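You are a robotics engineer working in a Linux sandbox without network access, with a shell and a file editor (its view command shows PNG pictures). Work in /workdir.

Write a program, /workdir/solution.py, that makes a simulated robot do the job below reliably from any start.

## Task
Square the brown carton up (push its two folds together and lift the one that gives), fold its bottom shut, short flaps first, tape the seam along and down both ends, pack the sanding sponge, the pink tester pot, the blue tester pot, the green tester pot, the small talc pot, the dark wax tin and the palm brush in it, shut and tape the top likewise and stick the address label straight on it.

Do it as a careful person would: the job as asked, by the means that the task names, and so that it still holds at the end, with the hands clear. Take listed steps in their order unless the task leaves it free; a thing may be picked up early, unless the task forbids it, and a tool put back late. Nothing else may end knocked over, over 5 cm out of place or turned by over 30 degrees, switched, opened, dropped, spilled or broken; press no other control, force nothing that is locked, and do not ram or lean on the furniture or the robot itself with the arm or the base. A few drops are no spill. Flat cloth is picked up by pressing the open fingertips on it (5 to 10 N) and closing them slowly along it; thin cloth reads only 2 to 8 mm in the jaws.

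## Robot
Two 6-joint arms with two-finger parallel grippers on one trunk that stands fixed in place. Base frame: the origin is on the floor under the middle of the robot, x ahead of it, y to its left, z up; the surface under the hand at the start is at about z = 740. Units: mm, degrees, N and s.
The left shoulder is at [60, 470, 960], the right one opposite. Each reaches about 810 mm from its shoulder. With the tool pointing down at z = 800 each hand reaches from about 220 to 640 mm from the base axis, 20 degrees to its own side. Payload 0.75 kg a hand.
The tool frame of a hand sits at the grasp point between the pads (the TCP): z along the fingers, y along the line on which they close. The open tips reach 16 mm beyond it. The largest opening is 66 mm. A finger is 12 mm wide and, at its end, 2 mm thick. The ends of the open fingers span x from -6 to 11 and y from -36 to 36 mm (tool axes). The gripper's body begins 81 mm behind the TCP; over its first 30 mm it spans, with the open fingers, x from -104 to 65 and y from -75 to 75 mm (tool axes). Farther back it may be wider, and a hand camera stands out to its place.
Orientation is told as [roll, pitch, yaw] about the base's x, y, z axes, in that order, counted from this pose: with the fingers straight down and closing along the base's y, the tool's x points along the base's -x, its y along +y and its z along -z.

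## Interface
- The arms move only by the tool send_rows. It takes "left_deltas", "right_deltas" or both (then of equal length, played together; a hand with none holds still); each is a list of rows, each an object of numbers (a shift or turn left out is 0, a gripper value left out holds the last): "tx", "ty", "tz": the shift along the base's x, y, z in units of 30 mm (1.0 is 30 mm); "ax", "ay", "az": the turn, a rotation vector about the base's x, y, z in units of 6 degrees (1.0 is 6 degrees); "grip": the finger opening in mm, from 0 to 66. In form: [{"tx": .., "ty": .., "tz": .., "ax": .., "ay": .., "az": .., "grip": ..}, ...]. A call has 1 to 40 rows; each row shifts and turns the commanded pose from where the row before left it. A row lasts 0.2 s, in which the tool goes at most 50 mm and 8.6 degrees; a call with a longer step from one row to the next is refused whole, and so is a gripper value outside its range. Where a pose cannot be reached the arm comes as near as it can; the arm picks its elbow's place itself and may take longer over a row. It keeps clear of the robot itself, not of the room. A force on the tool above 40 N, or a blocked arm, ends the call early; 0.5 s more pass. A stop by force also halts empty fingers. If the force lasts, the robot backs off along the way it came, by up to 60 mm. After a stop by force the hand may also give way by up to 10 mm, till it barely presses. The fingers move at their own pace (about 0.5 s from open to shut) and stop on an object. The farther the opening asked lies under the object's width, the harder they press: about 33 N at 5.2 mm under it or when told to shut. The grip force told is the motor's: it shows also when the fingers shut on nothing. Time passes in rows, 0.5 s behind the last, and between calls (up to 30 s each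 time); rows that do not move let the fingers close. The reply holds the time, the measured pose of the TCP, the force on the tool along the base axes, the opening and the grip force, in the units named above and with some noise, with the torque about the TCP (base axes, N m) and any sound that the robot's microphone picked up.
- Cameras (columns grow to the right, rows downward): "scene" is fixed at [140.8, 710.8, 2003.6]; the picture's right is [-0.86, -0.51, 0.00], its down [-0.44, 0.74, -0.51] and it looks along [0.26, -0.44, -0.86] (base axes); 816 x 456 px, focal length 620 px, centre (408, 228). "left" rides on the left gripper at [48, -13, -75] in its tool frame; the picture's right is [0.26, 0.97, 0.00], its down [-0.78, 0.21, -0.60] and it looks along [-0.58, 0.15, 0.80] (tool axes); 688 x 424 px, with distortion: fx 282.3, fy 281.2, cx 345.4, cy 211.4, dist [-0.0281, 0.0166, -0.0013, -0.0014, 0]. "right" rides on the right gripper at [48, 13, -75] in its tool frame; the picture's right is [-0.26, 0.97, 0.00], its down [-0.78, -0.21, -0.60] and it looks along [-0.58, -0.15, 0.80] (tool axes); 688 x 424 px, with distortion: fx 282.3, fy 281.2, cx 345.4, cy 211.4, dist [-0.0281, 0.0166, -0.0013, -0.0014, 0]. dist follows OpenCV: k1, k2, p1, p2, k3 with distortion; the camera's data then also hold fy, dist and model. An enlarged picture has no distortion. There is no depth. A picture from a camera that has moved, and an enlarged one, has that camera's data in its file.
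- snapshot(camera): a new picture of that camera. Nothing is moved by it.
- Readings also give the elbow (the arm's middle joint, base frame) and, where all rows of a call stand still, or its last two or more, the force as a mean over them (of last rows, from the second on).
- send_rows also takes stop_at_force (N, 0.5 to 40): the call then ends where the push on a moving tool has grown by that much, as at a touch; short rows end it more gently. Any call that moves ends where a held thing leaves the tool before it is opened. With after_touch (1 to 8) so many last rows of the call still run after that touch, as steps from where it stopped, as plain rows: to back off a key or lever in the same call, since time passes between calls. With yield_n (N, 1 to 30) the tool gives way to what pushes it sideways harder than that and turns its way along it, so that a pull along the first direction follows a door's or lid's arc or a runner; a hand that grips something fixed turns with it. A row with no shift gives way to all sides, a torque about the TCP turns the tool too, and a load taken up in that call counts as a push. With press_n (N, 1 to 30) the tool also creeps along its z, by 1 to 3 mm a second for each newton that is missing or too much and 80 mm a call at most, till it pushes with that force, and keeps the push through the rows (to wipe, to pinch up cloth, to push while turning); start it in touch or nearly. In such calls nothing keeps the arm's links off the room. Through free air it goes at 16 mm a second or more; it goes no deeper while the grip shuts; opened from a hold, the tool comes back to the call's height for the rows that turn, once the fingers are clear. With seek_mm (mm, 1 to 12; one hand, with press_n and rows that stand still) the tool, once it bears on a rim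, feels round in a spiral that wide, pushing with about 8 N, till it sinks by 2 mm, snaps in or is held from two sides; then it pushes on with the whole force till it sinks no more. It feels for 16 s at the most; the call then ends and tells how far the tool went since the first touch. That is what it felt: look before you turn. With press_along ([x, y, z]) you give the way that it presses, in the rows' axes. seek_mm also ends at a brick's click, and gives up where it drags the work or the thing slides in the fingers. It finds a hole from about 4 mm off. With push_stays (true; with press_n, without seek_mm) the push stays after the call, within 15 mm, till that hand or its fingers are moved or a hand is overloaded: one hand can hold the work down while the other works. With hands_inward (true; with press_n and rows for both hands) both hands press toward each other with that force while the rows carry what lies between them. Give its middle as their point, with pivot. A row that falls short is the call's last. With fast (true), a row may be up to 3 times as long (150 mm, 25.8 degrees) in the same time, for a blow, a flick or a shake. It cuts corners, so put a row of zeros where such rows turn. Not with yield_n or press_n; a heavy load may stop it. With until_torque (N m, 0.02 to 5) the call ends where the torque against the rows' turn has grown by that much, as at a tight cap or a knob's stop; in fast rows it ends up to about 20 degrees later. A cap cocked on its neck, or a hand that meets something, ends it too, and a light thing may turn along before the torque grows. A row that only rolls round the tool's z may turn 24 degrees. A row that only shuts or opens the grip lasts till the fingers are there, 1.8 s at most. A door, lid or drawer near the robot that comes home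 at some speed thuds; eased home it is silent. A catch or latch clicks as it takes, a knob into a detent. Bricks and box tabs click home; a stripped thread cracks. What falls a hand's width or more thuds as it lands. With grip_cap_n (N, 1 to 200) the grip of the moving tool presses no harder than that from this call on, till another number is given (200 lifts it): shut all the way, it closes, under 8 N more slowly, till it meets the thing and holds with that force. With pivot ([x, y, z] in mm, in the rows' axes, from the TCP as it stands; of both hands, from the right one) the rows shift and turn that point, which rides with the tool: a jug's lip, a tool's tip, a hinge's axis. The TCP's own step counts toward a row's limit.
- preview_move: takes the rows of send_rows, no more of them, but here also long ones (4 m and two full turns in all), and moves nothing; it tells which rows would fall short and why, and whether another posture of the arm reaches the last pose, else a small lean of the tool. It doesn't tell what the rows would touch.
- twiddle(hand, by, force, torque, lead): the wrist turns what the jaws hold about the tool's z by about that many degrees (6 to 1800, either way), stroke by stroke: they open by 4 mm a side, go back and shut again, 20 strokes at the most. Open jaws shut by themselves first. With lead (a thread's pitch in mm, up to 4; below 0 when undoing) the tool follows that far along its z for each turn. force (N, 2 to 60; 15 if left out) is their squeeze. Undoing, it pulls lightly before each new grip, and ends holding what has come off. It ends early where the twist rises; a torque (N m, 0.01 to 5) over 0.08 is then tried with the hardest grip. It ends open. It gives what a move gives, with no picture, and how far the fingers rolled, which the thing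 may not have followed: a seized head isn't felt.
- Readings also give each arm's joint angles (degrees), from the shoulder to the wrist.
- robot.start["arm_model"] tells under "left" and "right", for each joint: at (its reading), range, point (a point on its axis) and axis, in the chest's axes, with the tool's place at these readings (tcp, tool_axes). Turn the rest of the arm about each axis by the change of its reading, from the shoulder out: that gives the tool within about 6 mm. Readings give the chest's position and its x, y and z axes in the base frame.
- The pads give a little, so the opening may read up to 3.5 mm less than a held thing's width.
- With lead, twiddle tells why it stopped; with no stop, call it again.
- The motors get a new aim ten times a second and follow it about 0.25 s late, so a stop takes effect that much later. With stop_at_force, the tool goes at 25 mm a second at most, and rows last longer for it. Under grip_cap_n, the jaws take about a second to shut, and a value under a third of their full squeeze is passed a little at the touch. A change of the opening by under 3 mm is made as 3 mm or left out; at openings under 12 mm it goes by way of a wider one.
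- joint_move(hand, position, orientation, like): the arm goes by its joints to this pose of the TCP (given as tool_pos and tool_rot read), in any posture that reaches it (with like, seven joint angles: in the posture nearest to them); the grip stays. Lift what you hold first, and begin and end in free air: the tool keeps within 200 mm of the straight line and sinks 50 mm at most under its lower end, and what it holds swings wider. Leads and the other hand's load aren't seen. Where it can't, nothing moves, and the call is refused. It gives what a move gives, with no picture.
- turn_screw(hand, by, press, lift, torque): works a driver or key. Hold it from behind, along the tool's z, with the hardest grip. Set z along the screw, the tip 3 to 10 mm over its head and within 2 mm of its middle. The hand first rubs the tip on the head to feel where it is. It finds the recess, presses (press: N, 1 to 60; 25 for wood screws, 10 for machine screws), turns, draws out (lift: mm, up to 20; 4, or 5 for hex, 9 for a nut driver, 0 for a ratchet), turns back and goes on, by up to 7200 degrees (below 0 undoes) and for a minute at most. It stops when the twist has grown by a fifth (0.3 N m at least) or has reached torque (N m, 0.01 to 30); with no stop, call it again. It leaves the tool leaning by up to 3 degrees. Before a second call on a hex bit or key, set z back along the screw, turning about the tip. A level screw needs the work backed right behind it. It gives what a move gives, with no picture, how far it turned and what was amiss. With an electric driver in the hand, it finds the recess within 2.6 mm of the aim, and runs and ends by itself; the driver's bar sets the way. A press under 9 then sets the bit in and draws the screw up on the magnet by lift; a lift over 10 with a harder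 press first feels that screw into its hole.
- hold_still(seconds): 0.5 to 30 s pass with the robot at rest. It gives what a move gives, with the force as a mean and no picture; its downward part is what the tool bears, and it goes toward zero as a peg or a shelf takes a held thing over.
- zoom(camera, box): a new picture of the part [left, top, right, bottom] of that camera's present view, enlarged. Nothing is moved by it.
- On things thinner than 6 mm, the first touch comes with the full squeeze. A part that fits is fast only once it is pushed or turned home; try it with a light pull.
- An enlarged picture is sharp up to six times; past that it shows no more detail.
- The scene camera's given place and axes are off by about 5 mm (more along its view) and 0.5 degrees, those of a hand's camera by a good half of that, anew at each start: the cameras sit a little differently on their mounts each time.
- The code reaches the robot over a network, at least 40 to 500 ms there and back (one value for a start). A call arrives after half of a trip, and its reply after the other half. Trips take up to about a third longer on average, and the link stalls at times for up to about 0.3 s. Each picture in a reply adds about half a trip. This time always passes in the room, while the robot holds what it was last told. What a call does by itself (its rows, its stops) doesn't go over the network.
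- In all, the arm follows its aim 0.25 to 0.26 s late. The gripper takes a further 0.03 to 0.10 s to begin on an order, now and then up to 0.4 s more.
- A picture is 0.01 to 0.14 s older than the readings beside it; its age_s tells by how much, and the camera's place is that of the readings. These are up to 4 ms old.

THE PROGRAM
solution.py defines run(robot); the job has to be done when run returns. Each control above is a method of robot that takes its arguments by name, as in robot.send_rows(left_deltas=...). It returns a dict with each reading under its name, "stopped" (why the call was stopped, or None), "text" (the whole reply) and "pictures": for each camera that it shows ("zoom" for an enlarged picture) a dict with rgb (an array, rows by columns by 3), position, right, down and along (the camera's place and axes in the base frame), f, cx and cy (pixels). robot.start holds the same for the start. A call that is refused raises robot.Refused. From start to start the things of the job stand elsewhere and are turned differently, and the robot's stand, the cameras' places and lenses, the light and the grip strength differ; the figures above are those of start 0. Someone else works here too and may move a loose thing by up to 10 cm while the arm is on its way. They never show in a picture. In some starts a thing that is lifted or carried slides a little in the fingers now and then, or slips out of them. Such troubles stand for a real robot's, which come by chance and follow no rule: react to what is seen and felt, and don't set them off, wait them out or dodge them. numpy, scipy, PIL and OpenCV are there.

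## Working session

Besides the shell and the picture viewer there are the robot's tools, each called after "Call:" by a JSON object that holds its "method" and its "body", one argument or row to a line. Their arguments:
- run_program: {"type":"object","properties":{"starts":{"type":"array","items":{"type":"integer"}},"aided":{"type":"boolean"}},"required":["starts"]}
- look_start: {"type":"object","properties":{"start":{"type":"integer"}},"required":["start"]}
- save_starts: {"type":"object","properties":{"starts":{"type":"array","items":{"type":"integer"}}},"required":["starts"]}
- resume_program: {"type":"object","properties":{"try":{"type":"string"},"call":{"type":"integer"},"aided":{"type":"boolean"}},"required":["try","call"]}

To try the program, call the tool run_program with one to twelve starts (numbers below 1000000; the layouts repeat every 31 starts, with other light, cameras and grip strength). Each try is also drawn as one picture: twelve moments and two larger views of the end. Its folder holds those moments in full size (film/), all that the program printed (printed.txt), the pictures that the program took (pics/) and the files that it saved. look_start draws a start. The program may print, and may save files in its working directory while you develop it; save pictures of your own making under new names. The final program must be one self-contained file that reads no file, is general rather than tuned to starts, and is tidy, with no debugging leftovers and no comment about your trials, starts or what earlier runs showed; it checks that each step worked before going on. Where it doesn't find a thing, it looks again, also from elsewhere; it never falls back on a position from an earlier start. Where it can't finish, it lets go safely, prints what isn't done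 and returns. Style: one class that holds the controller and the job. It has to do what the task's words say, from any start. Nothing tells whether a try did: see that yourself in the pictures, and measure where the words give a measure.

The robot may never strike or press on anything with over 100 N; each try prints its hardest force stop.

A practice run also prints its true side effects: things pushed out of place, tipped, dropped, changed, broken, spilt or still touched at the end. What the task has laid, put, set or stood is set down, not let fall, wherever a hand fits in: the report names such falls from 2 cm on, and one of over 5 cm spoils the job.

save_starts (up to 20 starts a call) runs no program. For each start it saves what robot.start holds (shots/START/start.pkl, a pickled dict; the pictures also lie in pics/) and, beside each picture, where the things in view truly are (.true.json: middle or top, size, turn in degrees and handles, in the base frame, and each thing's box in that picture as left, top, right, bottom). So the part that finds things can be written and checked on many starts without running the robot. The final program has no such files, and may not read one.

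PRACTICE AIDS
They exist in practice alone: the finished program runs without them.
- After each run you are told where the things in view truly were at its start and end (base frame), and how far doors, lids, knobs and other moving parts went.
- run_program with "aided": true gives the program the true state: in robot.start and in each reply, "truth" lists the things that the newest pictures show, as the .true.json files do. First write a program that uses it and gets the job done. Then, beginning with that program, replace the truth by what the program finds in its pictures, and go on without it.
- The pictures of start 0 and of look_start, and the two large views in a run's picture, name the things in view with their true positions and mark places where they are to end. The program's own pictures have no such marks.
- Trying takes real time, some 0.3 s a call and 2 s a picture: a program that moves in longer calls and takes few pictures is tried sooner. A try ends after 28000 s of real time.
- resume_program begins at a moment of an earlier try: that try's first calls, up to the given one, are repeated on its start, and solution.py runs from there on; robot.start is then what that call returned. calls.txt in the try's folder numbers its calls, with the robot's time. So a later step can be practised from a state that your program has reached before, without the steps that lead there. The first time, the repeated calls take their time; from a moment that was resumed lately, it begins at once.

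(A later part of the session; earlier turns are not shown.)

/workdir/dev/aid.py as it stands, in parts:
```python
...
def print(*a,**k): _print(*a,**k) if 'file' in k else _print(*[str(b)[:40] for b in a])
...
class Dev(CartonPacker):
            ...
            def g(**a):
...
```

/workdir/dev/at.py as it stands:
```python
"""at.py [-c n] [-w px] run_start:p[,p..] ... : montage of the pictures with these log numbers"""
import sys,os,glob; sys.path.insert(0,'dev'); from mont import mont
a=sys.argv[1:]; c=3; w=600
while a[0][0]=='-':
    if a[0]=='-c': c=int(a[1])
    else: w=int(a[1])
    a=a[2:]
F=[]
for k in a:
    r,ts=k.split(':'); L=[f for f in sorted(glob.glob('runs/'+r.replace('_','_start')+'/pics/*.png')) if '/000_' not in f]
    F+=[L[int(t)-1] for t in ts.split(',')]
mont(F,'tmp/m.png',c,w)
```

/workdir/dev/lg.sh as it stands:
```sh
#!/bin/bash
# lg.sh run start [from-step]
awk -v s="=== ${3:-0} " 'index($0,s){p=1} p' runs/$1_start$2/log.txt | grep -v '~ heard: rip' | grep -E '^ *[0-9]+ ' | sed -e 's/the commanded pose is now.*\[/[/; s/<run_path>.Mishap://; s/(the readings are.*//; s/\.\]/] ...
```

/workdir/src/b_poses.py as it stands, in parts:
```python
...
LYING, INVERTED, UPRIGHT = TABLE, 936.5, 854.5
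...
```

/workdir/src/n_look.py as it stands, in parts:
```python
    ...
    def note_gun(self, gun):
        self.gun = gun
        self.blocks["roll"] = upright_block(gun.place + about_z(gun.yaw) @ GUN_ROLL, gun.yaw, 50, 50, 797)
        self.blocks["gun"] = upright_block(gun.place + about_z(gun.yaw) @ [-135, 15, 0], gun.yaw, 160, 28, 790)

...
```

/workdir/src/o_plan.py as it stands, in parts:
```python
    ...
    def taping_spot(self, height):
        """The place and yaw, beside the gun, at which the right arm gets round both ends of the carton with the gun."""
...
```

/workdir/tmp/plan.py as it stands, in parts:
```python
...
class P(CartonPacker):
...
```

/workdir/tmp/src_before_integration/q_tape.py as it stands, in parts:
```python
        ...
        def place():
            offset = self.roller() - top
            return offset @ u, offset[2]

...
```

```bash
cd /workdir && dev/lg.sh 082 13 2 | grep -v "sc 0\.\|sc 1\." ; cat src/s_pack.py
```

```text
 323 === 2 stand it bottom up: call 170 real 391 cpu 18
 323 tilt 36 3.09
 330 approach v13 [434 49] -88 sk 86 sh 0.39 | [433 50 829] yaw -87 N+ tilt 0 th 86 
 337 pinched l [329 167 834] err [2 -2 -0] F [-3 5 4] gap 2.4 r [339 -73 834] err [1 2 -0] F [-1 -5 3] gap 2.4
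 355 find v14 [392 22] -90 sk 91 [-9 -6 -0 2] sh 0.44 | [389 22 881] yaw -90 V- tilt 0 th 91 lb-8 rb-8
 355 === 3 crease the bottom's short flaps: call 187 real 427 cpu 19
 361 approach v15 [391 22] -89 sk 89 [-8 -7 0 -1] sh 0.27 | [389 22 881] yaw -90 V- tilt 0 th 91 lb-8 rb-8
 367 pinched l [392 146 981] err [1 -0 -1] F [-0 1 0] gap 2.4 r [393 -102 983] err [1 1 1] F [-6 -7 -1] gap 2.4
 392 find v16 [388 20] -87 sk 87 [11 14 0 0] sh 0.45 | [385 21 881] yaw -87 V- tilt 0 th 86 lb12 rb12
 392 === 4 shut and tape the bottom: call 207 real 462 cpu 19
 398 approach v17 [388 21] -87 sk 85 [13 13 -1 -0] sh 0.36 | [385 21 881] yaw -87 V- tilt 0 th 86 lb12 rb12
 433 tucked l [381 104 881] err [-1 -7 4] F [-2 -1 1] gap 39.9 r [390 -66 879] err [-3 5 1] F [-2 -1 1] gap 39.9
 433 >> in p89 [385 19 881] yaw -87 V- tilt 0 th 88 lb148 rb150
 443 find v18 [388 17] -87 sk 88 [91 91 -2 -0] sh 0.41 | [385 19 881] yaw -87 V- tilt 0 th 88 lb90 rb92
 450 approach v19 [387 20] -87 sk 86 [91 95 -1 -2] sh 0.26 | [385 19 881] yaw -87 V- tilt 0 th 88 lb90 rb92
 455 pinched l [472 66 969] err [2 -0 0] F [-12 11 -0] gap 2.4 r [304 -46 984] err [-2 0 0] F [0 1 6] gap 2.4
 455 taping spot 410 -30 -30 20.19
 461 >> carried p96 [405 -28 881] yaw -30 V- tilt 0 th 88 lb90 rb92
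 475 >> pressed p97 [407 -28 881] yaw -29 V- tilt 0 th 88 fb90 lb90 rb92
 489 >> shut p98 [406 -29 881] yaw -29 V- tilt 0 th 88 fb90 bb90 lb90 rb92
 489 shut l [371 -5 939] err [-0 2 -0] F [1 0 26] gap 27.9 r [426 -102 1016] err [0 1 -4] F [2 0 -4] gap 0.0
 492 find v20 [405 -28] -30 sk 88 [90 89 90 92] sh 0.27 | [406 -30 881] yaw -29 V- tilt 0 th 88 fb90 bb90 lb90 rb92
 492 --- gun: call 246
 508 gun r [479 -243 745] err [1 1 1] F [-3 -2 6] gap 21.9
 518 gauge [-5 0.3 2.1 -1.4 -0.9 -0.7] [0.1 0.2 0.3]
 518 gauged roller [170 4 -45] err [3 -1 0] F [-9 -14 -8] p106 c [-6 -2 1] tilt 0 [405 -30 881] yaw -29 V- tilt 0 th 88 fb90 bb90 lb90 rb92
 524 press roller [137 3 -51] err [1 3 1] F [13 16 -0]
 530 above roller [110 1 27] err [2 1 0] F [10 20 4]
 532 landed roller [105 1 6] err [-2 -1 -7] F [9 16 6]
 536 50 roller [54 2 6] err [4 -3 -6] F [4 10 10] p107 c [-5 -1 1] tilt 0 [405 -30 881] yaw -29 V- tilt 0 th 88 fb90 bb90 lb90 rb92
 554 -95 roller [-97 -1 7] err [-2 -4 -6] F [5 -7 -1]
 558 past roller [-139 -1 13] err [1 -1 0] F [9 -12 -8]
 564 below roller [-119 4 -16] err [1 4 -4] F [-15 15 -4] p108 c [-4 -4 4] tilt -1 [405 -31 881] yaw -29 V- tilt 0 th 88 fb90 bb90 lb90 rb92
 570 down roller [-117 3 -64] err [-1 3 -3] F [-13 10 -4] p109 c [-4 -4 3] tilt -1 [405 -31 881] yaw -29 V- tilt 0 th 88 fb90 bb90 lb90 rb92
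 577 ~ heard: snap
 580 off roller [-168 -1 38] err [2 -1 -7] F [-1 4 -9] p110 c [-2 -4 1] tilt 1 [405 -31 881] yaw -29 V- tilt 0 th 88 fb90 bb90 lb90 rb92
 606 taped True ['rip', 'rip', 'rip', 'rip', 'rip', 'rip', 'rip', 'rip', 'rip', 'rip', 'rip', 'rip', 'rip', 'snap']
 612 find v22 [409 -27] -29 sk 89 [86 88 85 96] sh 0.44 | [407 -27 881] yaw -29 V- tilt 0 th 88 fb90 bb90 lb90 rb92
 612 tape seen [0.2 0.1 nan]
 612 === 5 turn the carton over: call 306 real 747 cpu 24
 620 approach v23 [408 -28] -30 sk 89 [85 90 92 96] sh 0.46 | [407 -27 881] yaw -29 V- tilt 0 th 88 lb90 rb92
 634 pinched l [354 88 860] err [-0 -2 -2] F [-10 16 2] gap 49.5 r [468 -145 860] err [4 -1 -2] F [16 -10 -4] gap 49.5
 639 >> up p117 [389 18 969] yaw -45 V- tilt 0 th 88 lb90 rb92
 649 >> 180 p118 [391 22 927] yaw -113 V+ tilt 1 th 88 lb90 rb92
 654 >> down p119 [396 23 798] yaw -114 V+ tilt 0 th 88 lb90 rb92
 663 find v24 [394 26] -112 sk 92 [4 0 1 1] sh 0.52 | [393 24 797] yaw -112 V+ tilt 0 th 88 
 663 === 6 spread the top's flaps: call 331 real 795 cpu 25
 668 approach v25 [394 25] -111 sk 92 [3 1 2 2] sh 0.27 | [393 24 797] yaw -112 V+ tilt 0 th 88 
 675 pinched l [440 140 900] err [-0 -2 -1] F [-5 4 -1] gap 2.4 r [349 -91 901] err [2 -2 0] F [4 7 0] gap 2.4
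 710 find v26 [389 12] -96 sk 92 [-28 -23 -16 -17] sh 0.42 | [387 12 798] yaw -96 V+ tilt 0 th 88 ft-19 bt-16 lt-24 rt-24
 710 === 7 pack the sanding sponge: call 354 real 836 cpu 26
 727 sanding sponge l [635 379 850] err [-1 -2 -6] F [2 -1 -5] gap 36.9
 728 find v27 [388 13] -96 sk 91 [-31 -23 -16 -17] sh 0.41 | [387 12 798] yaw -96 V+ tilt 0 th 88 ft-19 bt-16 rt-24
 740 placed l [371 -69 770] err [3 -1 2] F [-10 12 5] gap 36.9
 748 in p132: sanding(91,-37,760 t0 y178.0)
 748 === 8 pack the pink tester pot: call 375 real 889 cpu 26
 765 pink tester pot l [462 515 874] err [-2 1 -1] F [0 0 -6] gap 41.4
 766 find v28 [386 13] -96 sk 91 [-25 -23 -14 -19] sh 0.43 | [387 12 798] yaw -96 V+ tilt 0 th 88 ft-19 bt-16 rt-24
 780 placed l [337 -0 774] err [-1 2 -4] F [8 -8 1] gap 41.4
 786 in p136: sanding(91,-35,760 t0 y178.0) pink(19,-61,765 t0)
 786 === 9 pack the blue tester pot: call 396 real 941 cpu 27
 799 blue tester pot l [391 400 874] err [0 3 -1] F [0 -0 -6] gap 42.6
 800 find v29 [389 12] -95 sk 91 [-28 -23 -16 -17] sh 0.40 | [386 12 798] yaw -95 V+ tilt 0 th 88 ft-19 bt-16 lt-24 rt-24
 812 placed l [436 -11 778] err [3 1 1] F [-4 6 1] gap 42.6
 818 in p140: sanding(90,-37,760 t0 y178.0) pink(18,-63,765 t0) blue(14,51,767 t5)
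 818 === 10 pack the green tester pot: call 416 real 987 cpu 27
 831 green tester pot l [538 338 871] err [-1 0 -4] F [1 -0 -7] gap 41.4
 832 find v30 [388 13] -95 sk 91 [-28 -24 -16 -17] sh 0.42 | [386 12 798] yaw -95 V+ tilt 0 th 88 bt-16 lt-24 rt-24
 846 placed l [389 -5 771] err [3 1 0] F [-8 11 3] gap 41.4
 853 in p144: sanding(91,-37,760 t0 y178.0) pink(19,-63,765 t0) blue(15,58,767 t5) green(22,1,767 t6)
 853 === 11 pack the small talc pot: call 436 real 1033 cpu 28
 885 small talc pot l [341 406 876] err [-1 1 1] F [1 -0 -6] gap 50.4
 886 find v31 [387 13] -95 sk 91 [-25 -23 -14 -19] sh 0.41 | [387 12 798] yaw -95 V+ tilt 0 th 88 ft-19 bt-16 lt-24 rt-24
 897 placed l [362 35 775] err [-2 -1 -1] F [-8 8 2] gap 50.4
 904 in p152: sanding(90,-36,760 t0 y178.0) pink(18,-62,765 t0) blue(15,60,767 t5) green(21,2,767 t6) small(-18,-31,768 t5)
 904 === 12 pack the dark wax tin: call 465 real 1091 cpu 28
 918 dark wax tin l [479 430 857] err [-0 2 0] F [0 -0 -7] gap 52.8
 919 find v32 [389 12] -95 sk 91 [-28 -23 -16 -17] sh 0.38 | [387 12 798] yaw -95 V+ tilt 0 th 88 ft-19 bt-16 rt-24
 937 placed l [431 -79 771] err [3 -1 7] F [-7 9 7] gap 52.8
 944 in p156: sanding(88,-39,760 t0 y-179.0) pink(18,-65,765 t0) blue(15,57,767 t5) green(17,0,767 t6) small(-19,-33,768 t6) dark(88,50,760 t0)
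 944 === 13 pack the palm brush: call 487 real 1147 cpu 29
 958 palm brush l [579 452 870] err [-0 -0 -4] F [2 1 -5] gap 32.7
 960 find v33 [389 13] -95 sk 91 [-27 -23 -16 -17] sh 0.36 | [387 11 798] yaw -95 V+ tilt 0 th 88 bt-16 rt-24
 971 placed l [418 31 773] err [1 1 -1] F [-6 9 2] gap 32.7
 977 in p160: sanding(88,-40,760 t0 y-179.0) pink(18,-65,766 t0) blue(15,58,767 t5) green(21,-3,767 t6) small(-22,-39,768 t6) dark(88,50,760 t0) palm(-13,28,765 t0)
 977 === 14 make room for the flaps: call 506 real 1186 cpu 29
 978 find v34 [389 12] -95 sk 91 [-28 -23 -16 -17] sh 0.37 | [387 12 798] yaw -95 V+ tilt 0 th 88 ft-19 bt-16 lt-24 rt-24
 992 in p163: sanding(88,-40,760 t0 y-179.0) pink(18,-65,766 t0) blue(15,58,767 t5) green(24,3,768 t7) small(-14,-29,767 t5) dark(88,49,760 t0) palm(-14,28,765 t0)
 998 find v35 [389 12] -95 sk 93 [-28 -23 -16 -17] sh 0.47 | [387 12 798] yaw -95 V+ tilt 0 th 88 ft-19 bt-16 lt-24 rt-24
 998 === 15 shut and tape the top: call 519 real 1211 cpu 30
1006 approach v36 [388 11] -96 sk 93 [-24 -23 -14 -17] sh 0.34 | [387 12 798] yaw -95 V+ tilt 0 th 88 ft-19 bt-16 lt-24 rt-24
1043 tucked l [396 96 797] err [-2 -6 2] F [-2 0 2] gap 39.6 r [378 -73 796] err [-2 6 0] F [-1 0 3] gap 39.9
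1043 >> in p170 [388 12 797] yaw -95 V+ tilt 0 th 88 lb90 lt148 rb90 rt150
1053 find v37 [389 11] -96 sk 94 [92 91 -16 -17] sh 0.32 | [387 12 797] yaw -96 V+ tilt 0 th 88 ft-19 bt-16 lt90 rt91
1060 approach v38 [388 16] -95 sk 92 [92 91 -15 -21] sh 0.27 | [387 12 797] yaw -95 V+ tilt 0 th 88 ft-19 bt-16 lt90 rt91
1065 pinched l [485 47 884] err [-3 -0 -3] F [1 -0 6] gap 2.7 r [294 -38 900] err [4 -1 -2] F [1 -0 3] gap 3.0
1065 taping spot 420 -40 -40 4.56
1071 >> carried p177 [419 -39 797] yaw -40 V+ tilt 0 th 88 lt90 rt91
1085 >> pressed p178 [420 -43 797] yaw -40 V+ tilt 0 th 88 bt90 lt91 rt91
1098 >> shut p179 [420 -43 797] yaw -40 V+ tilt 0 th 88 ft90 bt90 lb90 lt92 rt97
1098 shut l [388 -8 855] err [3 3 -2] F [-8 13 34] gap 27.9 r [423 -115 933] err [0 -1 -5] F [11 7 -1] gap 0.0
1103 find v39 [419 -42] -40 sk 92 [90 90 90 91] sh 0.24 | [420 -43 797] yaw -40 V+ tilt 0 th 88 ft90 bt90 lb90 lt92 rt97
1109 find v40 [422 -45] -40 sk 94 [90 91 90 102] sh 0.34 | [420 -43 797] yaw -40 V+ tilt 0 th 88 ft90 bt90 lb90 lt92
1109 --- gun: call 564
1129 gun r [484 -242 745] err [0 1 1] F [-8 -7 7] gap 21.9
1140 gauge [-4 0.3 1.1 -1.5 -2.1 -0.9] [0.1 0.1 0.3]
1140 gauged roller [167 8 -46] err [-1 -1 -1] F [-4 -12 -5] p190 c [-6 -1 0] tilt -1 [420 -43 797] yaw -40 V+ tilt 0 th 88 ft90 bt90 lb90 lt92
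1147 press roller [130 0 -60] err [2 0 -8] F [11 14 -6]
1154 above roller [107 2 31] err [3 2 4] F [2 8 -7]
1156 landed roller [101 -1 8] err [-1 -4 -5] F [1 0 0]
1160 50 roller [55 0 4] err [5 -4 -9] F [3 10 5] p191 c [-5 -1 0] tilt 0 [420 -43 797] yaw -40 V+ tilt 0 th 88 ft90 bt90 lb90 lt92
1177 -95 roller [-94 -1 7] err [1 -5 -6] F [10 -11 -1]
1182 past roller [-138 1 14] err [1 1 1] F [13 -14 -6]
1187 below roller [-126 2 -20] err [3 2 -8] F [-21 17 -6] p192 c [-4 -2 1] tilt -1 [420 -43 797] yaw -39 V+ tilt 1 th 90 fb90 ft90 bt90 lt92 rt91
1192 down roller [-123 2 -68] err [1 2 -8] F [-15 10 -8] p193 c [-3 -3 1] tilt 0 [421 -43 797] yaw -39 V+ tilt 1 th 90 fb90 ft90 bt90 lt92 rt91
1199 ~ heard: snap
1202 off roller [-168 0 39] err [3 0 -6] F [-2 3 -10] p194 c [-3 -4 2] tilt 0 [421 -43 797] yaw -39 V+ tilt 1 th 90 fb90 ft90 bt90 lt92 rt91
1227 taped False ['rip', 'rip', 'rip', 'rip', 'rip', 'rip', 'rip', 'rip', 'rip', 'rip', 'rip', 'rip', 'rip', 'snap', 'rip', 'snap']
1233 find v42 [422 -44] -40 sk 93 [90 92 87 104] sh 0.35 | [421 -44 797] yaw -40 V+ tilt 0 th 88 ft90 bt90 lt92 rt91
1233 tape seen [0.2 0.2 nan]
1233 >> trouble p198 [421 -44 797] yaw -40 V+ tilt 0 th 88 ft90 bt90 lt92 rt91
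1233 !! LET GO the tape has not taken ['seal']
1241 find v43 [422 -43] -40 sk 93 [90 90 80 116] sh 0.39 | [421 -44 797] yaw -40 V+ tilt 0 th 88 ft90 bt90 lt92 rt91
1247 approach v44 [424 -47] -40 sk 95 [92 92 84 116] sh 0.23 | [421 -44 797] yaw -40 V+ tilt 0 th 88 ft90 bt90 lt92 rt91
1254 >> shut p204 [426 -38 797] yaw -42 V+ tilt 0 th 88 ft90 bt90 lb90 lt92
1254 shut l [379 -16 855] err [-9 -2 -2] F [-11 14 30] gap 27.9 r [323 -192 1055] err [-5 -3 -4] F [0 -1 2] gap 65.7
1256 find v45 [428 -40] -42 sk 94 [90 92 91 92] sh 0.31 | [426 -38 797] yaw -42 V+ tilt 0 th 88 ft90 bt90 lb90 lt91
1256 --- gun: call 645
1269 gun r [487 -241 745] err [2 2 1] F [-4 -2 5] gap 21.9
1281 gauge [-2.1 0.8 2 -1.3 -4.6 0 ] [0.1 0.1 0.3]
1281 gauged roller [164 18 -43] err [-0 1 1] F [-4 -11 -5] p212 c [-4 -0 1] tilt -1 [427 -39 797] yaw -42 V+ tilt 0 th 88 ft90 bt90 lt91
1288 press roller [129 0 -59] err [2 0 -7] F [11 15 -4]
1294 above roller [104 -0 26] err [-1 -0 -1] F [3 13 -4]
1296 landed roller [98 -2 6] err [-5 -4 -6] F [0 -0 3]
1299 50 roller [49 1 6] err [-1 -4 -7] F [1 11 8] p213 c [-3 -1 1] tilt 1 [427 -39 797] yaw -42 V+ tilt 0 th 88 ft90 bt90 lt91
1317 -95 roller [-97 -2 4] err [-2 -5 -8] F [12 -13 1]
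1321 past roller [-140 0 13] err [-0 0 0] F [13 -15 -6]
1326 below roller [-129 1 -22] err [2 1 -10] F [-23 19 -5] p214 c [-1 -1 1] tilt 0 [427 -38 797] yaw -41 V+ tilt 1 th 90 fb90 ft90 bt90 lt91 rt91
1332 down roller [-124 0 -72] err [3 0 -12] F [-23 19 -8] p215 c [-1 -2 0] tilt 0 [427 -38 797] yaw -41 V+ tilt 1 th 90 fb90 ft90 bt90 lt91 rt91
1339 !! stopped stopped in row 4 (right hand): the force on the tool passed its limit at 40 N 
1340 ~ heard: snap
1346 off roller [-174 7 54] err [-4 7 9] F [-5 8 -7] p216 c [-1 -2 -0] tilt 2 [428 -38 797] yaw -41 V+ tilt 1 th 90 fb90 ft90 bt90 lt90 rt91
1349 !! short left row 7 (row 7: the arm is stretched; short by 19.0 mm and 0.0 degrees) ['seal', 'tape', 'shift', 'move']
1351 >> trouble p217 [428 -39 796] yaw -42 V+ tilt 0 th 88 ft90 bt90 lt90 rt91
1351 !! LET GO <run_path>.Blocked: an arm cannot get there ['seal', 'tape', 'shift', 'move', 'follow']
1368 !! limit left [25.9 56.3 17 40.2 87.5 -4.2] ['let_go', 'let_go', '<lambda>', 'move']
1368 !! short left row 3 (row 3: the arm is stretched; short by 10.0 mm and 0.0 degrees) ['let_go', 'let_go', '<lambda>', 'move']
1370 !! limit left [25.5 54.7 17 40.5 87.5 -4.9] ['let_go', '<lambda>', 'shift', 'move']
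1378 find v47 [429 -39] -42 sk 93 [90 91 86 90] sh 0.31 | [428 -39 797] yaw -42 V+ tilt 0 th 88 ft90 bt90 lt90 rt91
1385 approach v48 [429 -41] -42 sk 93 [90 91 94 90] sh 0.30 | [428 -39 797] yaw -42 V+ tilt 0 th 88 ft90 bt90 lt90 rt91
1392 >> shut p223 [435 -36 797] yaw -45 V+ tilt 0 th 88 ft90 bt90 lb90 lt90
1392 shut l [388 -7 856] err [-8 1 -2] F [-4 4 34] gap 27.9 r [326 -191 1061] err [-3 -2 0] F [4 3 1] gap 65.7
1394 find v49 [436 -38] -45 sk 94 [90 92 88 90] sh 0.27 | [435 -36 797] yaw -45 V+ tilt 0 th 88 ft90 bt90 lb90 lt90
1400 find v50 [436 -37] -46 sk 93 [90 92 89 96] sh 0.31 | [435 -36 797] yaw -45 V+ tilt 0 th 88 ft90 bt90 lb90 lt90
1400 --- gun: call 723
1416 gun r [493 -240 745] err [1 1 1] F [-11 -10 9] gap 21.9
1429 gauge [-1.7 -0 1.3 -1.3 -1.6 0.2] [0 0.1 0.3]
1429 gauged roller [165 7 -42] err [0 0 0] F [-4 -13 -7] p234 c [-4 -1 -0] tilt -1 [436 -37 797] yaw -45 V+ tilt 0 th 88 ft90 bt90 lt90
1437 press roller [132 0 -56] err [5 0 -4] F [9 12 -5]
1444 above roller [106 1 28] err [1 1 1] F [1 6 -7]
1446 landed roller [99 -2 6] err [-3 -4 -6] F [-0 -4 -1]
1450 50 roller [52 0 6] err [2 -4 -7] F [1 3 4] p235 c [-4 -1 1] tilt 0 [437 -37 797] yaw -45 V+ tilt 0 th 88 ft90 bt90 lt90
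1467 -95 roller [-96 -0 6] err [-1 -4 -7] F [13 -14 0]
1467 !! limit right [86.2 61.5 17 -60.8 82.4 15.2] ['persist', 'seal', 'tape', 'move']
1470 !! limit right [87.5 62.3 17 -61.8 83.3 15.8] ['persist', 'seal', 'tape', 'settle']
1471 !! limit right [87.5 62.3 17 -61.8 83.3 15.8] ['persist', 'seal', 'tape', 'settle']
1472 past roller [-136 -6 7] err [-3 2 -3] F [-5 6 -8]
1472 !! limit right [87.5 62.7 17 -62 83.2 16 ] ['persist', 'seal', 'tape', 'move']
1474 !! limit right [88.1 65.6 17 -63.9 82.8 17.4] ['persist', 'seal', 'tape', 'move']
1476 below roller [-128 -4 -14] err [-0 4 -1] F [5 -9 -3] p236 c [-3 -1 2] tilt -1 [437 -36 797] yaw -44 V+ tilt 1 th 90 fb90 ft90 bt90 lt90 rt91
1476 !! limit right [88.3 66.6 17 -65 82.9 17.4] ['persist', 'seal', 'tape', 'move']
1480 !! limit right [88.3 70.9 17 -65.5 81.1 21.3] ['persist', 'seal', 'tape', 'move']
1481 ~ heard: snap, rip
1481 !! stopped stopped in row 3 (right hand): the force on the tool passed its limit at 40 N 
1484 down roller [-124 2 -68] err [1 4 2] F [-8 4 -9] p237 c [-2 -2 1] tilt -1 [438 -38 797] yaw -43 V+ tilt 1 th 90 fb90 ft90 bt90 lt90 rt91
1491 !! stopped stopped in row 4 (right hand): the force on the tool passed its limit at 40 N 
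1492 !! stopped stopped in row 5 (right hand): the force on the tool passed its limit at 40 N 
1494 >> trouble p238 [440 -40 797] yaw -44 V+ tilt 1 th 90 fb90 ft90 bt90 lt90 rt91
1494 !! LET GO stopped in row 5 (right hand): the force on the tool passed its limit at 40 N 
1494 !! route -12.09 carton ['right'] ['let_go', '<lambda>', 'return_gun']
1494 !! stopped stopped in row 3 (right hand): the force on the tool passed its limit at 40 N 
1495 !! stopped stopped in row 5 (right hand): the force on the tool passed its limit at 40 N 
1499 ~ heard: snap
1501 !! limit left [33.6 52 17 36.5 93.9 3.5] ['let_go', '<lambda>', 'shift', 'move']
1501 !! limit right [88.9 56.3 17 -52.4 88.6 19.4] ['let_go', '<lambda>', 'shift', 'move']
1501 ~ heard: thud
1501 !! short left row 5 (row 5: the arm is stretched; short by 26.0 mm and 0.0 degrees) ['let_go', '<lambda>', 'shift', 'move']
1502 st
1502 END real 2171.37

    # ---- Packing ----

    def spread_flaps(self):
        """Bends all four flaps of the upright carton outward to a funnel."""
        spot = self.carry_by_short_flaps()
        u, v = level_axes(-90.0)

        def both(fold, radius=50.0):
            return {hand: short_flap_grip(spot, -90, hand, fold, -20, radius) for hand in HANDS}

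        def push(fold, off=4.0, lift=0.0):
            return {hand: (on_flap(spot - SIDE[hand] * HALF_WIDTH * v + lift * EZ, -SIDE[hand] * v, fold, 62, off),
                           tilted(SIDE[hand] * u, v, 35, 0, -1)) for hand in HANDS}

        self.move(both(-25), both(-50), step=10, rest=15)
        self.move(both(-24), step=10)
        self.grip(left=30, right=30)
        self.move(both(-24, 120), step=20)
        self.swing(push(0, 12, 70), dict.fromkeys(HANDS, 0))
        self.move(push(0, 12), step=15)
        self.settle(*HANDS)
        self.move(push(15), push(35), push(55), step=8, rest=15)
        self.move(push(35), push(15), push(10, 4, 90), step=15)
        self.expect(folds=np.full(4, -20.0))
        self.find_carton()

    def grasp_for(self, name, leans):
        """The left hand's best pose on one of the goods, with a lean among the given ones, and how easy it is."""
        good, found = GOODS[name], self.goods[name]

        def rated(turned, lean):
            tip = found.place - BITE * EZ + heading(turned) * (SPONGE_OFFSET if good.hue is None else 0)
            frame = tilted(heading(turned), heading(turned + 90), lean, 0, 1)
            fingers = tip + np.outer([-38, 38], frame[:, 1])
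            room = min(self.room_at(fingers, name).min(), block_distance(fingers, self.blocks["carton"]).min() + 4)
            ease = self.ease("left", [backed((tip + 40 * EZ, frame), 60), (tip, frame)], 0, ("goods", "carton", "arm"))
            body = self.clearance({"left": postures("left", (tip, frame))[0]}, "goods", "arm")
            return 0.5 * min(ease, 50) + 2 * min(room, 20) - 0.5 * abs(lean - leans[0]) + 3 * min(ease - 20, body, 0), ease, (tip, frame)

        turns = (found.yaw, found.yaw + 180) if good.hue is None else range(0, 360, 15)
        return max((rated(turned, lean) for turned in turns for lean in leans), key=lambda rating: rating[0])[1:]

    def pick(self, name, leans):
        """Lifts one of the goods with the left hand; gives its foot as seen from the fingertips."""
        good = GOODS[name]
        for tolerance in (22 if good.banded else 10, 22, 22):
            _, grasp = self.grasp_for(name, leans)
            self.swing({"left": backed(shifted(grasp, 40 * EZ), 40)}, {"left": 66})
            self.move({"left": shifted(grasp, 42 * EZ)})
            seen = spot_good(name, [self.view("left")], self.goods[name].place, 60, self.may_hold_goods)
            self.dev_found(name, seen)
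            if norm(seen.place - self.goods[name].place) < tolerance and seen.score > 0.2:
                break
            self.shift(left=50 * EZ)
            self.find_good(name)
        else:
            raise Mishap(f"the {name} is not where it seems to be")
        if good.banded:
            across, off = grasp[1][:, 1], seen.place - self.goods[name].place
            off = off if grasp[1][2, 2] < -0.85 else across * (off @ across)
            grasp, self.goods[name] = shifted(grasp, off), self.goods[name]._replace(place=self.goods[name].place + off)
        self.move({"left": shifted(grasp, 27 * EZ)})
        self.settle("left")
        self.move({"left": grasp}, step=10)
        self.settle("left", tries=1)
        self.grip(18, left=0)
        tip, tool = self.pose("left")
        hold = tool.T @ (at_height(self.goods[name].place, TABLE) - tip) * [1, 0, 1]
        self.carried["left"] = [np.array([[*(hold + tool.T @ EZ * good.height / 2), 54.0 if good.hue is None else 36.0]])]
        self.set_down = lambda: self.put_down(name, grasp)
        self.shift(left=110 * EZ)
        self.dev_rep(name, 'left')
        self.check_held(name)
        return hold

    def check_held(self, name):
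        if self.gap("left") < 0.55 * GOODS[name].width:
            self.carried["left"], self.set_down = [], None
            self.find_good(name)
            raise Mishap(f"the {name} is not in the hand")

    def put_down(self, name, grasp):
        """Stands what the left hand holds on the bench, with the hand at this pose."""
        self.set_down = None
        self.swing({"left": shifted(grasp, 90 * EZ)})
        self.move({"left": shifted(grasp, 14 * EZ)}, step=15)
        self.settle("left")
        self.move({"left": shifted(grasp, -2 * EZ)}, step=4, rest=1)
        self.grip(left=GOODS[name].width + 10)
        self.carried["left"] = []
        self.move({"left": shifted(grasp, 35 * EZ)}, {"left": backed(shifted(grasp, 60 * EZ), 40)}, step=12)

    def relocate(self, name):
        """Moves one of the goods to a free place that the left hand reaches well."""
        self.pick(name, (10, -10, 25, -25, 38, -38, 50, -50))
        found, (tip, frame) = self.goods[name], shifted(self.planned("left"), -110 * EZ)
        places = np.array([(x, y, found.place[2]) for x in np.arange(max(self.bench[0, 0] + 45, 235), self.bench[1, 0] - 75, 12)
                           for y in np.arange(self.bench[1, 1] - 500, self.bench[1, 1] - 25, 12)])
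        options = []
        for spin in range(0, 360, 30):
            parts = discs(name, Found(places, found.yaw + spin, 0))
            room = np.min([np.minimum(self.room_at(middles, name), 3 * (self.out_of_the_way(middles) - radius) + 20 + radius) - radius
                           for middles, radius in parts], axis=0)
            worth = np.minimum(room, 34) - 0.05 * np.abs(np.linalg.norm((places - SHOULDER["left"])[:, :2], axis=1) - 340)
            for k in np.argsort(-worth)[:40:5]:
                pose = (places[k] + about_z(spin) @ (tip - found.place), about_z(spin) @ frame)
                fingers = pose[0] + np.outer([-1, 1], pose[1][:, 1]) * (GOODS[name].width / 2 + 10)
                ease = self.ease("left", [shifted(pose, 90 * EZ), pose], 0, ("goods", "arm"))
                options.append((worth[k] + 0.1 * min(ease, 50) + 3 * min(ease - 20, 0) + 2 * min(self.room_at(fingers, name).min() - 15, 0),
                                Found(places[k], found.yaw + spin, found.score), pose))
        _, self.goods[name], pose = max(options, key=lambda option: option[0])
        self.dev_log('relocate', name, found.place, self.goods[name].place, _)
        self.put_down(name, pose)

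    def pack(self, name):
        good = GOODS[name]
        leans = good.lean + np.array([0, -10, 10])
        if self.grasp_for(name, leans)[0] < 14:
            self.relocate(name)
        hold = self.pick(name, leans)
        self.find_carton(hands=("right",))
        rim, yaw = self.carton[:2]
        u, v = level_axes(yaw)
        camera, across = level_axes(yaw + good.camera)
        inward = across * (-1 if (good.place[0] * u + good.place[1] * v) @ across > 0 else 1)
        frame = tilted(camera, inward, good.lean, good.tilt, 1)

        def at(place, height):
            foot = at_height(rim + place[0] * u + place[1] * v, FLOOR + good.width / 2 * cos_sin(good.tilt)[1] + height)
            return {"left": (foot - frame @ hold, frame)}

        homeward = unit(at_height(SHOULDER["left"] - rim, 0))
        above = {"left": (at_height(at(good.entry, 110)["left"][0], 1000), turn(np.cross(EZ, homeward) * 15) @ frame)}
        self.swing(above)
        self.check_held(name)
        self.move(at(good.entry, 110), at(good.entry, 60), step=18)
        self.settle("left", tries=1)
        self.move(at(good.entry, 7), step=10)
        self.move(at(good.place, 6), at(good.place, 1), step=6)
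        self.dev_rep('placed', 'left')
        self.grip(left=good.width + 8)
        self.carried["left"], self.set_down = [], None
        del self.goods[name]
        self.move({"left": backed(at(good.place, 4)["left"], 30)}, step=8)
        self.move(at(good.entry, 110), above, step=18)
        self.dev_contents()

    def gather(self):
        """Pushes the tall goods together in the carton's middle with the open fingers."""
        self.find_carton(hands=("right",))
        u, v = level_axes(self.carton.yaw)

        def at(along, z, lean):
            return {"left": (at_height(self.carton.rim + along * u, z), tilted(u, v, lean, 0, -1))}

        self.swing(at(-10, 990, -15), {"left": 58})
        self.move(at(-30, 890, 0), at(-80, 825, 24), step=18)
        self.settle("left", tries=1)
        self.move(at(-84, 768, 26), at(-46, 768, 8), at(-56, 775, 12), step=7)
        self.move(at(-45, 830, 5), at(-30, 890, 0), at(-10, 990, -15), step=18)
        self.dev_contents()
        self.find_carton()
```

```bash
cd /workdir && awk '$1>=1175 && $1<=1204' runs/082_start13/log.txt | cut -c1-120; awk '$2>=1180 && $2<=1204' runs/082_start13/trace.txt | cut -c1-150; python3 dev/at.py -c 3 -w 600 082_13:192,193,194,195,196,198
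```

```text
1177  -95 roller [-94.  -1.   7.] err [ 1. -5. -6.] F [ 10. -11.  -1.]
1177   ~ heard: rip
1182  past roller [-138.    1.   14.] err [1. 1. 1.] F [ 13. -14.  -6.]
1184   ~ heard: rip
1186   ~ heard: rip
1187  below roller [-126.    2.  -20.] err [ 3.  2. -8.] F [-21.  17.  -6.] p192 c [-4. -2.  1.] tilt -1 [420. -43. 797.
1187   ~ heard: rip, snap, rip
1192  down roller [-123.    2.  -68.] err [ 1.  2. -8.] F [-15.  10.  -8.] p193 c [-3. -3.  1.] tilt 0 [421. -43. 797.] 
1199   ~ heard: snap
1202  off roller [-168.    0.   39.] err [ 3.  0. -6.] F [ -2.   3. -10.] p194 c [-3. -4.  2.] tilt 0 [421. -43. 797.] y
598 1181 seal/tape:1663 n13 | r [246 140 1021] e[1 -2 9] F[1 -20 -7] g22 
599 1182 tape/settle:891 n1 | r [245 142 1013] e[1 -0 1] F[1 -19 -6] g22 
600 1184 seal/tape:1666 n8 | r [242 145 984] e[1 -0 1] F[0 2 1] g22 
601 1186 seal/tape:1668 n5 | r [247 143 980] e[7 -3 1] F[-4 -8 -4] g22 
602 1187 tape/bear:900 n3 | r [248 141 971] e[3 0 -8] F[-5 27 -6] g22 
604 1190 seal/tape:1671 n12 | r [250 140 932] e[5 -1 1] F[-5 3 0] g22 
605 1191 seal/tape:1673 n2 | r [250 140 932] e[5 -1 1] F[-4 2 0] g22 
606 1192 tape/bear:900 n3 | r [250 138 923] e[2 -0 -8] F[-5 18 -8] g22 
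608 1197 seal/tape:1677 n18 | r [293 100 974] e[-3 3 1] F[-2 17 -4] g22 
609 1199 seal/tape:1678 n9 | r [244 141 972] e[-1 -0 2] F[0 -17 -4] g22 
610 1202 seal/tape:1679 n10 | r [275 118 1073] e[0 2 -7] F[1  4 -10] g22 
612 1204 seal/tape:1682 n6 | l [469 -7 855] e[0 -2 -3] F[-4 3 4] g0 
```

View /workdir/tmp/m.png

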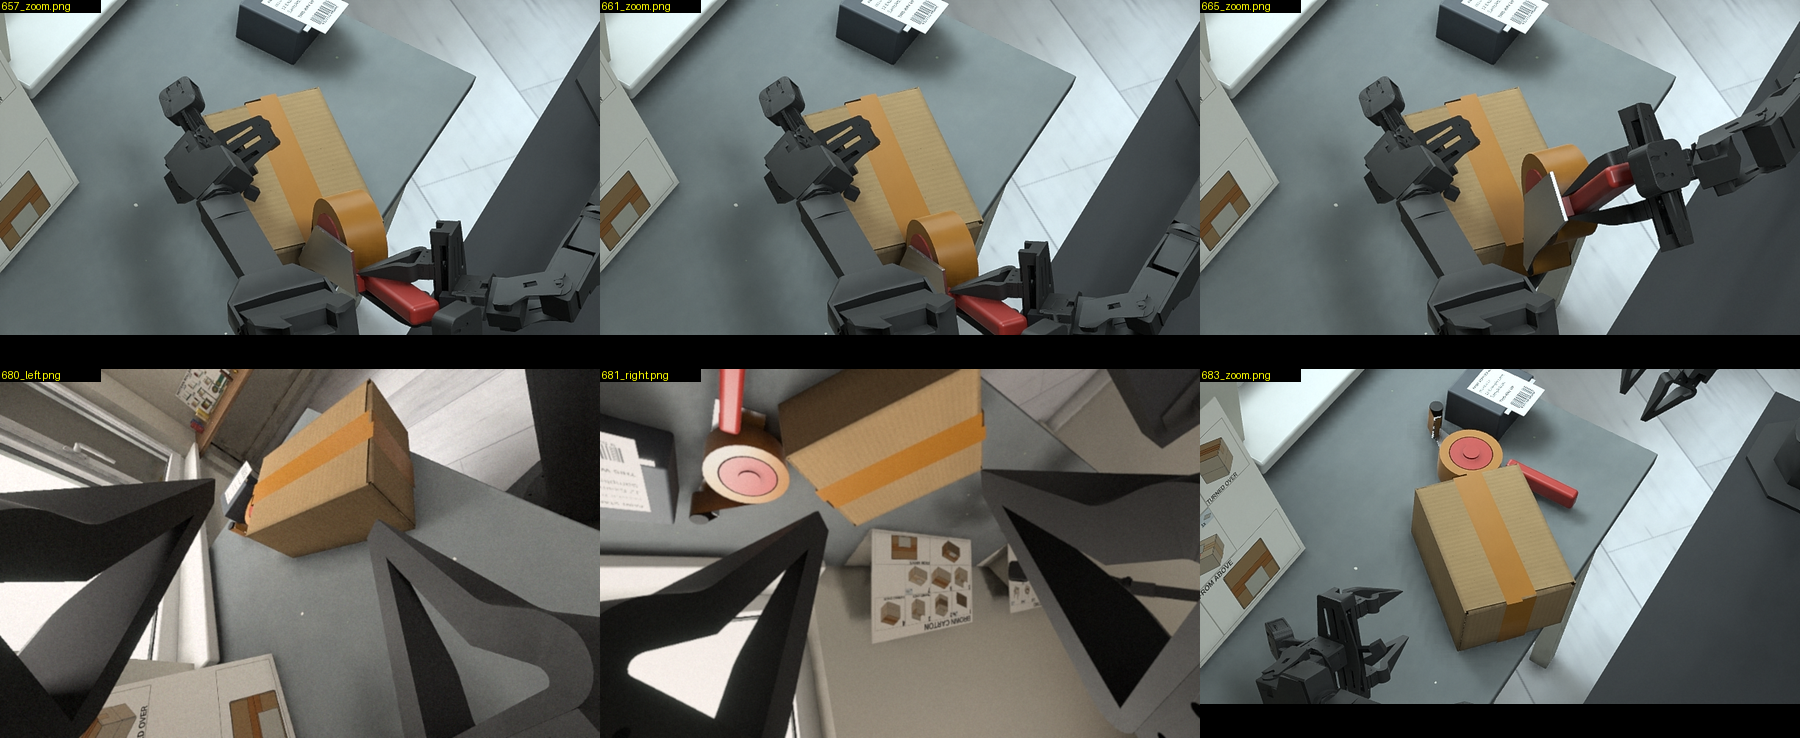

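```bash
cd /workdir && ls; cat notes* NOTES* 2>/dev/null | head -80; for f in runs/080_start*/log.txt runs/07[0-9]_start*/log.txt; do if grep -q " below " $f; then echo $f; awk '/ past roller/{p=1} / off roller/{print substr($0,1,70); p=0} p' $f | cut -c1-72 | sed 's/\. / /g; s/  */ /g' | tr '\n' ';' | sed 's/[0-9]* ~ heard://g; s/roller//g' | cut -c1-420; echo; fi; done
```

```text
dev
pics
runs
shots
solution.py
src
start0
tmp
runs/080_start0/log.txt
 446 past  [-138 1 12.] err [ 2 1 -0.] F [-0 1 -0.];  rip; 454 below  [-117 1 -18.] err [ 1 1 -6.] F [-17 16 -;  rip; 461 down  [-111 2 -66.] err [-1 2 -6.] F [-15 15 -4; 464 cut 48; 466 cut 43; 467 cut 38; 469 cut 33; 471 cut 28;  snap; 476 off  [-166 -3 43.] err [ 4 -3 -2.] F [ 2 -6 -1; 614 past  [-140 0 14.] err [-1 0 2.] F [ 6 -8 -6.];  snap, rip; 622 below  [-122 3 -16.] err [-0 3 -4.] F [-18 20 -;  rip; 626 dow

runs/080_start1/log.txt
 466 past  [-140 1 12.] err [-1 1 -0.] F [ 6 -11 -7;  rip; 473 below  [-125 2 -16.] err [ 2 2 -4.] F [-15 13 -;  rip, rip; 478 down  [-123 0 -67.] err [ 0 0 -6.] F [-14 12 -5; 480 cut 48; 482 cut 43; 484 cut 38; 486 cut 33; 487 cut 28;  snap; 492 off  [-170 -3 43.] err [ 1 -3 -2.] F [ -2 3 -1; 640 past  [-139 -0 13.] err [ 1 -0 0.] F [ 9 -11 -7;  rip;  rip; 646 below  [-127 0 -18.] err [ 2 0 -6.] F [-15 12 -;  rip; 6

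runs/080_start11/log.txt
 630 past  [-138 -0 13.] err [ 1 -0 0.] F [ 11 -12 -8;  rip;  rip; 639 below  [-121 2 -17.] err [ 2 2 -5.] F [-17 16 -;  rip; 645 down  [-117 2 -67.] err [ 0 2 -7.] F [-16 11 -5; 648 cut 48; 650 cut 43; 652 cut 38; 654 cut 33; 656 cut 28;  snap; 661 off  [-164 -1 40.] err [ 6 -1 -5.] F [ -1 2 -1;

runs/080_start15/log.txt
 562 past  [-137 -1 11.] err [ 2 -1 -2.] F [-2 1 1.];  rip; 571 below  [-118 3 -19.] err [ 1 3 -7.] F [-17 18 -;  rip; 577 down  [-117 3 -64.] err [-2 3 -4.] F [-12 8 -4; 580 cut 48; 582 cut 43; 584 cut 38; 586 cut 33; 588 cut 28;  snap; 593 off  [-166 -2 45.] err [ 4 -2 0.] F [ 8 -16 -1; 768 past  [-140 -1 11.] err [-1 -1 -2.] F [-2 1 1.];  rip; 777 below  [-118 2 -18.] err [ 1 2 -6.] F [-19 19 -;  rip; 783 down  [-

runs/080_start3/log.txt
 510 past  [-140 1 13.] err [-1 1 1.] F [ 9 -10 -7;  rip;  rip; 518 below  [-121 2 -18.] err [ 1 2 -6.] F [-18 15 -;  rip; 525 down  [-118 2 -66.] err [ 1 2 -6.] F [-12 7 -6; 527 cut 48; 529 cut 43; 531 cut 38; 533 cut 33; 535 cut 28;  snap; 540 off  [-168 -3 42.] err [ 3 -3 -3.] F [ 1 -2 -1; 674 past  [-140 0 14.] err [-0 0 1.] F [ 8 -10 -7;  rip; 681 below  [-118 3 -17.] err [ 2 3 -5.] F [-18 16 -;  rip; 689 down  

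runs/080_start4/log.txt
 566 past  [-139 1 13.] err [0 1 0.] F [ 1 -2 -3.]; 574 below  [-79 -0 -7.] err [32 -0 5.] F [-7 12 0.] p8; 581 down  [-59 2 -48.] err [42 2 24.] F [-7 11 4.] p88; 587 off  [-175 -4 32.] err [ -4 -4 -13.] F [ -1 3.; 786 past  [-134 -6 8.] err [ 1 -1 -1.] F [ 7 -8 -6.]; 786 !! limit right [102.9 55.4 17 -61.9 91.9 8.4] ['persist', ; 788 !! limit right [103 56.3 17 -62.4 91.7 8.9] ['persist', ; 790 !! limit right [103.

runs/080_start9/log.txt
 424 past  [-141 -1 12.] err [-2 -1 -1.] F [ 11 -12 -8;  rip;  rip; 429 below  [-129 2 -17.] err [ 2 2 -5.] F [-17 14 -;  rip; 435 down  [-127 2 -67.] err [-2 2 -7.] F [-16 13 -4; 437 cut 48; 439 cut 43; 440 cut 38; 442 cut 33; 444 cut 28;  snap; 449 off  [-170 -2 36.] err [ 1 -2 -9.] F [-2 5 -8.]; 569 past  [-140 -0 12.] err [-1 -0 -0.] F [ 12 -14 -10;  rip;  rip; 575 below  [-127 2 -17.] err [ 3 2 -5.] F [-19 19 -;

runs/079_start0/log.txt
 450 past  [-138 2 14.] err [2 2 1.] F [-1 2 0.]; 454 below  [-124 2 -11.] err [11 2 1.] F [-3 -1 -2.]; 459 down  [-125 3 -60.] err [11 3 3.] F [-5 1 0.] ; 468 off  [-167 -2 40.] err [ 4 -2 -5.] F [ 0 0 -9.];
```

```bash
cd /workdir && cat tmp/plan.py | head -60; cat dev/mk.py; nproc; grep -h "taping spot" runs/080_start*/log.txt runs/082_start*/log.txt | sort -k7 -n | uniq | head -30
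```

```text
import sys,glob,time; sys.path.insert(0,'dev')
exec(open('dev/V.py').read().split('def draw')[0].replace('[a-l]','[a-y]')); import json
def truth(s):
    T={}
    for f in glob.glob(f'shots/{s}/pics/*.true.json'):
        for t in json.load(open(f))['things']: T[t['name']]=t
    return T
class P(CartonPacker):
    def __init__(s,S):
        T=truth(S); s.goal={h:postures(h,(np.array([280.0,-SIDE[h]*620,1090.0]),axes(leaning(EX,15),-EX)))[0] for h in HANDS}; s.carried={h:[] for h in HANDS}; s.gun_hold=GUN_HOLD
        s.blocks={"deck":DECK}; G=np.array(T['red tape gun']['centre'],float) if 'red tape gun' in T else at_height(T['address label']['centre'],769)+[-58,139,0]
        s.note_gun(Found(at_height(G+[141,-45,0],771),2,1)); roll=s.blocks['roll'][0]
        s.label=Found(np.array(T['address label']['centre'],float),0,1); s.blocks["feeder"]=upright_block(s.label.place+25*EX,0,65,60,815)
        foot=at_height(G+[170,550,0],TABLE); slope=about_y(27); s.leaflet=Found(foot,0,1)
        s.bench=np.array([[roll[0]-248,roll[1]+50],[foot[0],roll[1]+820]]); s.blocks["leaflet"]=(foot+slope@[100,290,150],slope,np.array([100,500,150.0]))
        s.blocks["sill"]=upright_block(roll+427*EX,0,200,1200,815); s.blocks["back"]=upright_block(roll+517*EX,0,200,1200,2000)
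        s.goods={k:Found(at_height(T[k]['centre'],TABLE+GOODS[k].height),T[k]['yaw'],1) for k in GOODS if k in T}
        i=T['brown carton inside']; u,v=level_axes(i['yaw']); s.expect(Carton(at_height(np.array(i['top'])+49.5*v+85*u,LYING),i['yaw'],2,np.zeros(4))); s.G=G; s.has='red tape gun' in T
    def dev_log(s,*a): s.said=a
if __name__=='__main__':
  for S in range(20):
    p=P(S); t=time.time(); n=[k.split()[0] for k in p.goods if min(p.out_of_the_way(m[None])[0]-r for m,r in discs(k,p.goods[k]))<0]
    out=[S,p.has,p.G[:2],'flat',p.carton.rim[:2].round(),p.flat_spot()[:2].round(),n]
    p.goods={}
    for H in (INVERTED,UPRIGHT): sp,yaw=p.taping_spot(H); out.append(np.round(p.said[1:]))
    p.expect(Carton(sp,yaw,90,np.full(4,90.))); p.label_plan(); print(*out,np.round([*p.said[1],p.said[2]]),round(time.time()-t,1))
"""mk.py [last=N] [see=0] [from=run_start:tag,...] [exp=file]"""
import sys,glob,pickle,base64,ast
a=dict(k.split('=') for k in sys.argv[1:]); src=''.join(open(f).read() for f in sorted(glob.glob('src/[a-y]_*.py')))+open('dev/aid.py').read()
states=None
if 'from' in a:
    S=[pickle.load(open('runs/%s/state_%s.pkl'%tuple(k.split(':')),'rb')) for k in a['from'].split(',')]; states=base64.b64encode(pickle.dumps(S)).decode()
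    print([(k,s['calls']) for k,s in zip(a['from'].split(','),S)])
src+=f"\nSTATES={states!r}\nDev.LAST={a.get('last',99)}; Dev.SEE={a.get('see',1)}; Dev.MAXFAIL={a.get('fails',3)}\n"
src+=open(a['exp']).read() if 'exp' in a else "def run(robot):\n    x=Dev(robot,%s,STATES); x.FIRST=x.number\n    try: x.work()\n    except Exception: x.dev_log(traceback.format_exc()[-700:])\n    x.dev_log('END real',time.time()-x.t0)\n"%a.get('sec',3600)
ast.parse(src); open('solution.py','w').write(src)
2
1065 taping spot 420 -40 -40 4.56
 455 taping spot 410 -30 -30 20.19
 323 taping spot 410 -30 -30 20.56
 317 taping spot 360 -10 -30 21.62
 422 taping spot 370 -20 -30 24.93
 362 taping spot 380 -80 -40 28.38
 296 taping spot 420 -50 -35 30.61
 402 taping spot 420 -50 -35 30.61
 346 taping spot 370 -30 -30 32.02
 426 taping spot 380 -30 -30 34.46
 292 taping spot 380 -50 -30 38.46
 391 taping spot 380 -50 -30 38.46
```

```bash
cd /workdir && cat > tmp/p2.py <<'EOF'
import sys; sys.argv=['x']; exec(open('tmp/plan.py').read().split("if __name__")[0])
seen=set()
for S in range(20):
    p=P(S); key=tuple((p.G[:2]/25).round())
    if key in seen: continue
    seen.add(key); p.goods={}; g=p.gun; out=[]
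    for d in ((0,0),(50,0),(100,0),(0,-25),(60,-25)):
        pl=g.place+[d[0]+max(0,556-g.place[0]),d[1],0]; p.note_gun(g._replace(place=pl))
        sp,yaw=p.taping_spot(UPRIGHT); out.append(np.round(p.said[1:]).astype(int))
    print(S,g.place[:2],p.label.place[:2],*out,flush=True)
EOF
time python3 tmp/p2.py
```

```text
0 [ 654. -367.] [ 571. -461.] [420 -90 -40   5] [420 -90 -40   5] [420 -90 -40   5] [420 -90 -40   5] [420 -90 -40   5]
1 [ 519. -418.] [ 436. -512.] [420 -90 -40   5] [420 -90 -40   5] [420 -90 -40   5] [420 -90 -40   5] [420 -90 -40   5]
2 [ 534. -418.] [ 451. -512.] [420 -90 -40   5] [420 -90 -40   5] [420 -90 -40   5] [420 -90 -40   5] [420 -90 -40   5]
3 [ 554. -317.] [ 471. -411.] [420 -40 -40   5] [420 -40 -40   5] [420 -90 -40   5] [420 -40 -40   5] [420 -80 -45   5]
4 [ 527. -369.] [ 444. -463.] [420 -90 -40   5] [420 -90 -40   5] [420 -90 -40   5] [420 -90 -40   5] [420 -90 -40   5]
5 [ 580. -272.] [ 497. -366.] [490 -20 -35   5] [450   0 -30   5] [440 -50 -35   5] [490 -20 -35   5] [420 -40 -40   5]
7 [ 555. -216.] [ 472. -310.] [440  40 -30   4] [410  40 -30   0] [440  40 -30   4] [490 -20 -35   5] [440  40 -30   4]
8 [ 555. -266.] [ 472. -360.] [490 -20 -35   5] [450   0 -30   5] [450   0 -30   5] [490 -20 -35   5] [490 -20 -35   5]
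10 [ 615. -327.] [ 532. -421.] [420 -40 -40   5] [420 -90 -40   5] [420 -40 -40   5] [420 -90 -40   5] [420 -90 -40   5]
11 [ 613. -372.] [ 530. -466.] [420 -90 -40   5] [420 -90 -40   5] [420 -90 -40   5] [420 -90 -40   5] [420 -90 -40   5]
12 [ 627. -268.] [ 544. -362.] [450   0 -30   5] [440 -50 -35   5] [490 -20 -35   5] [420 -40 -40   5] [420 -40 -40   5]
13 [ 655. -266.] [ 572. -360.] [450   0 -30   5] [490 -20 -35   5] [420 -40 -40   5] [420 -40 -40   5] [440 -50 -35   5]
16 [ 602. -371.] [ 519. -465.] [420 -90 -40   5] [420 -90 -40   5] [420 -90 -40   5] [420 -90 -40   5] [420 -90 -40   5]
18 [ 556. -374.] [ 473. -468.] [420 -90 -40   5] [420 -90 -40   5] [420 -90 -40   5] [420 -90 -40   5] [420 -90 -40   5]
19 [ 484. -319.] [ 401. -413.] [420 -40 -40   5] [420 -40 -40   5] [420 -90 -40   5] [420 -40 -40   5] [420 -90 -40   5]
real	0m50.733s
user	0m50.785s
sys	0m0.068s
```

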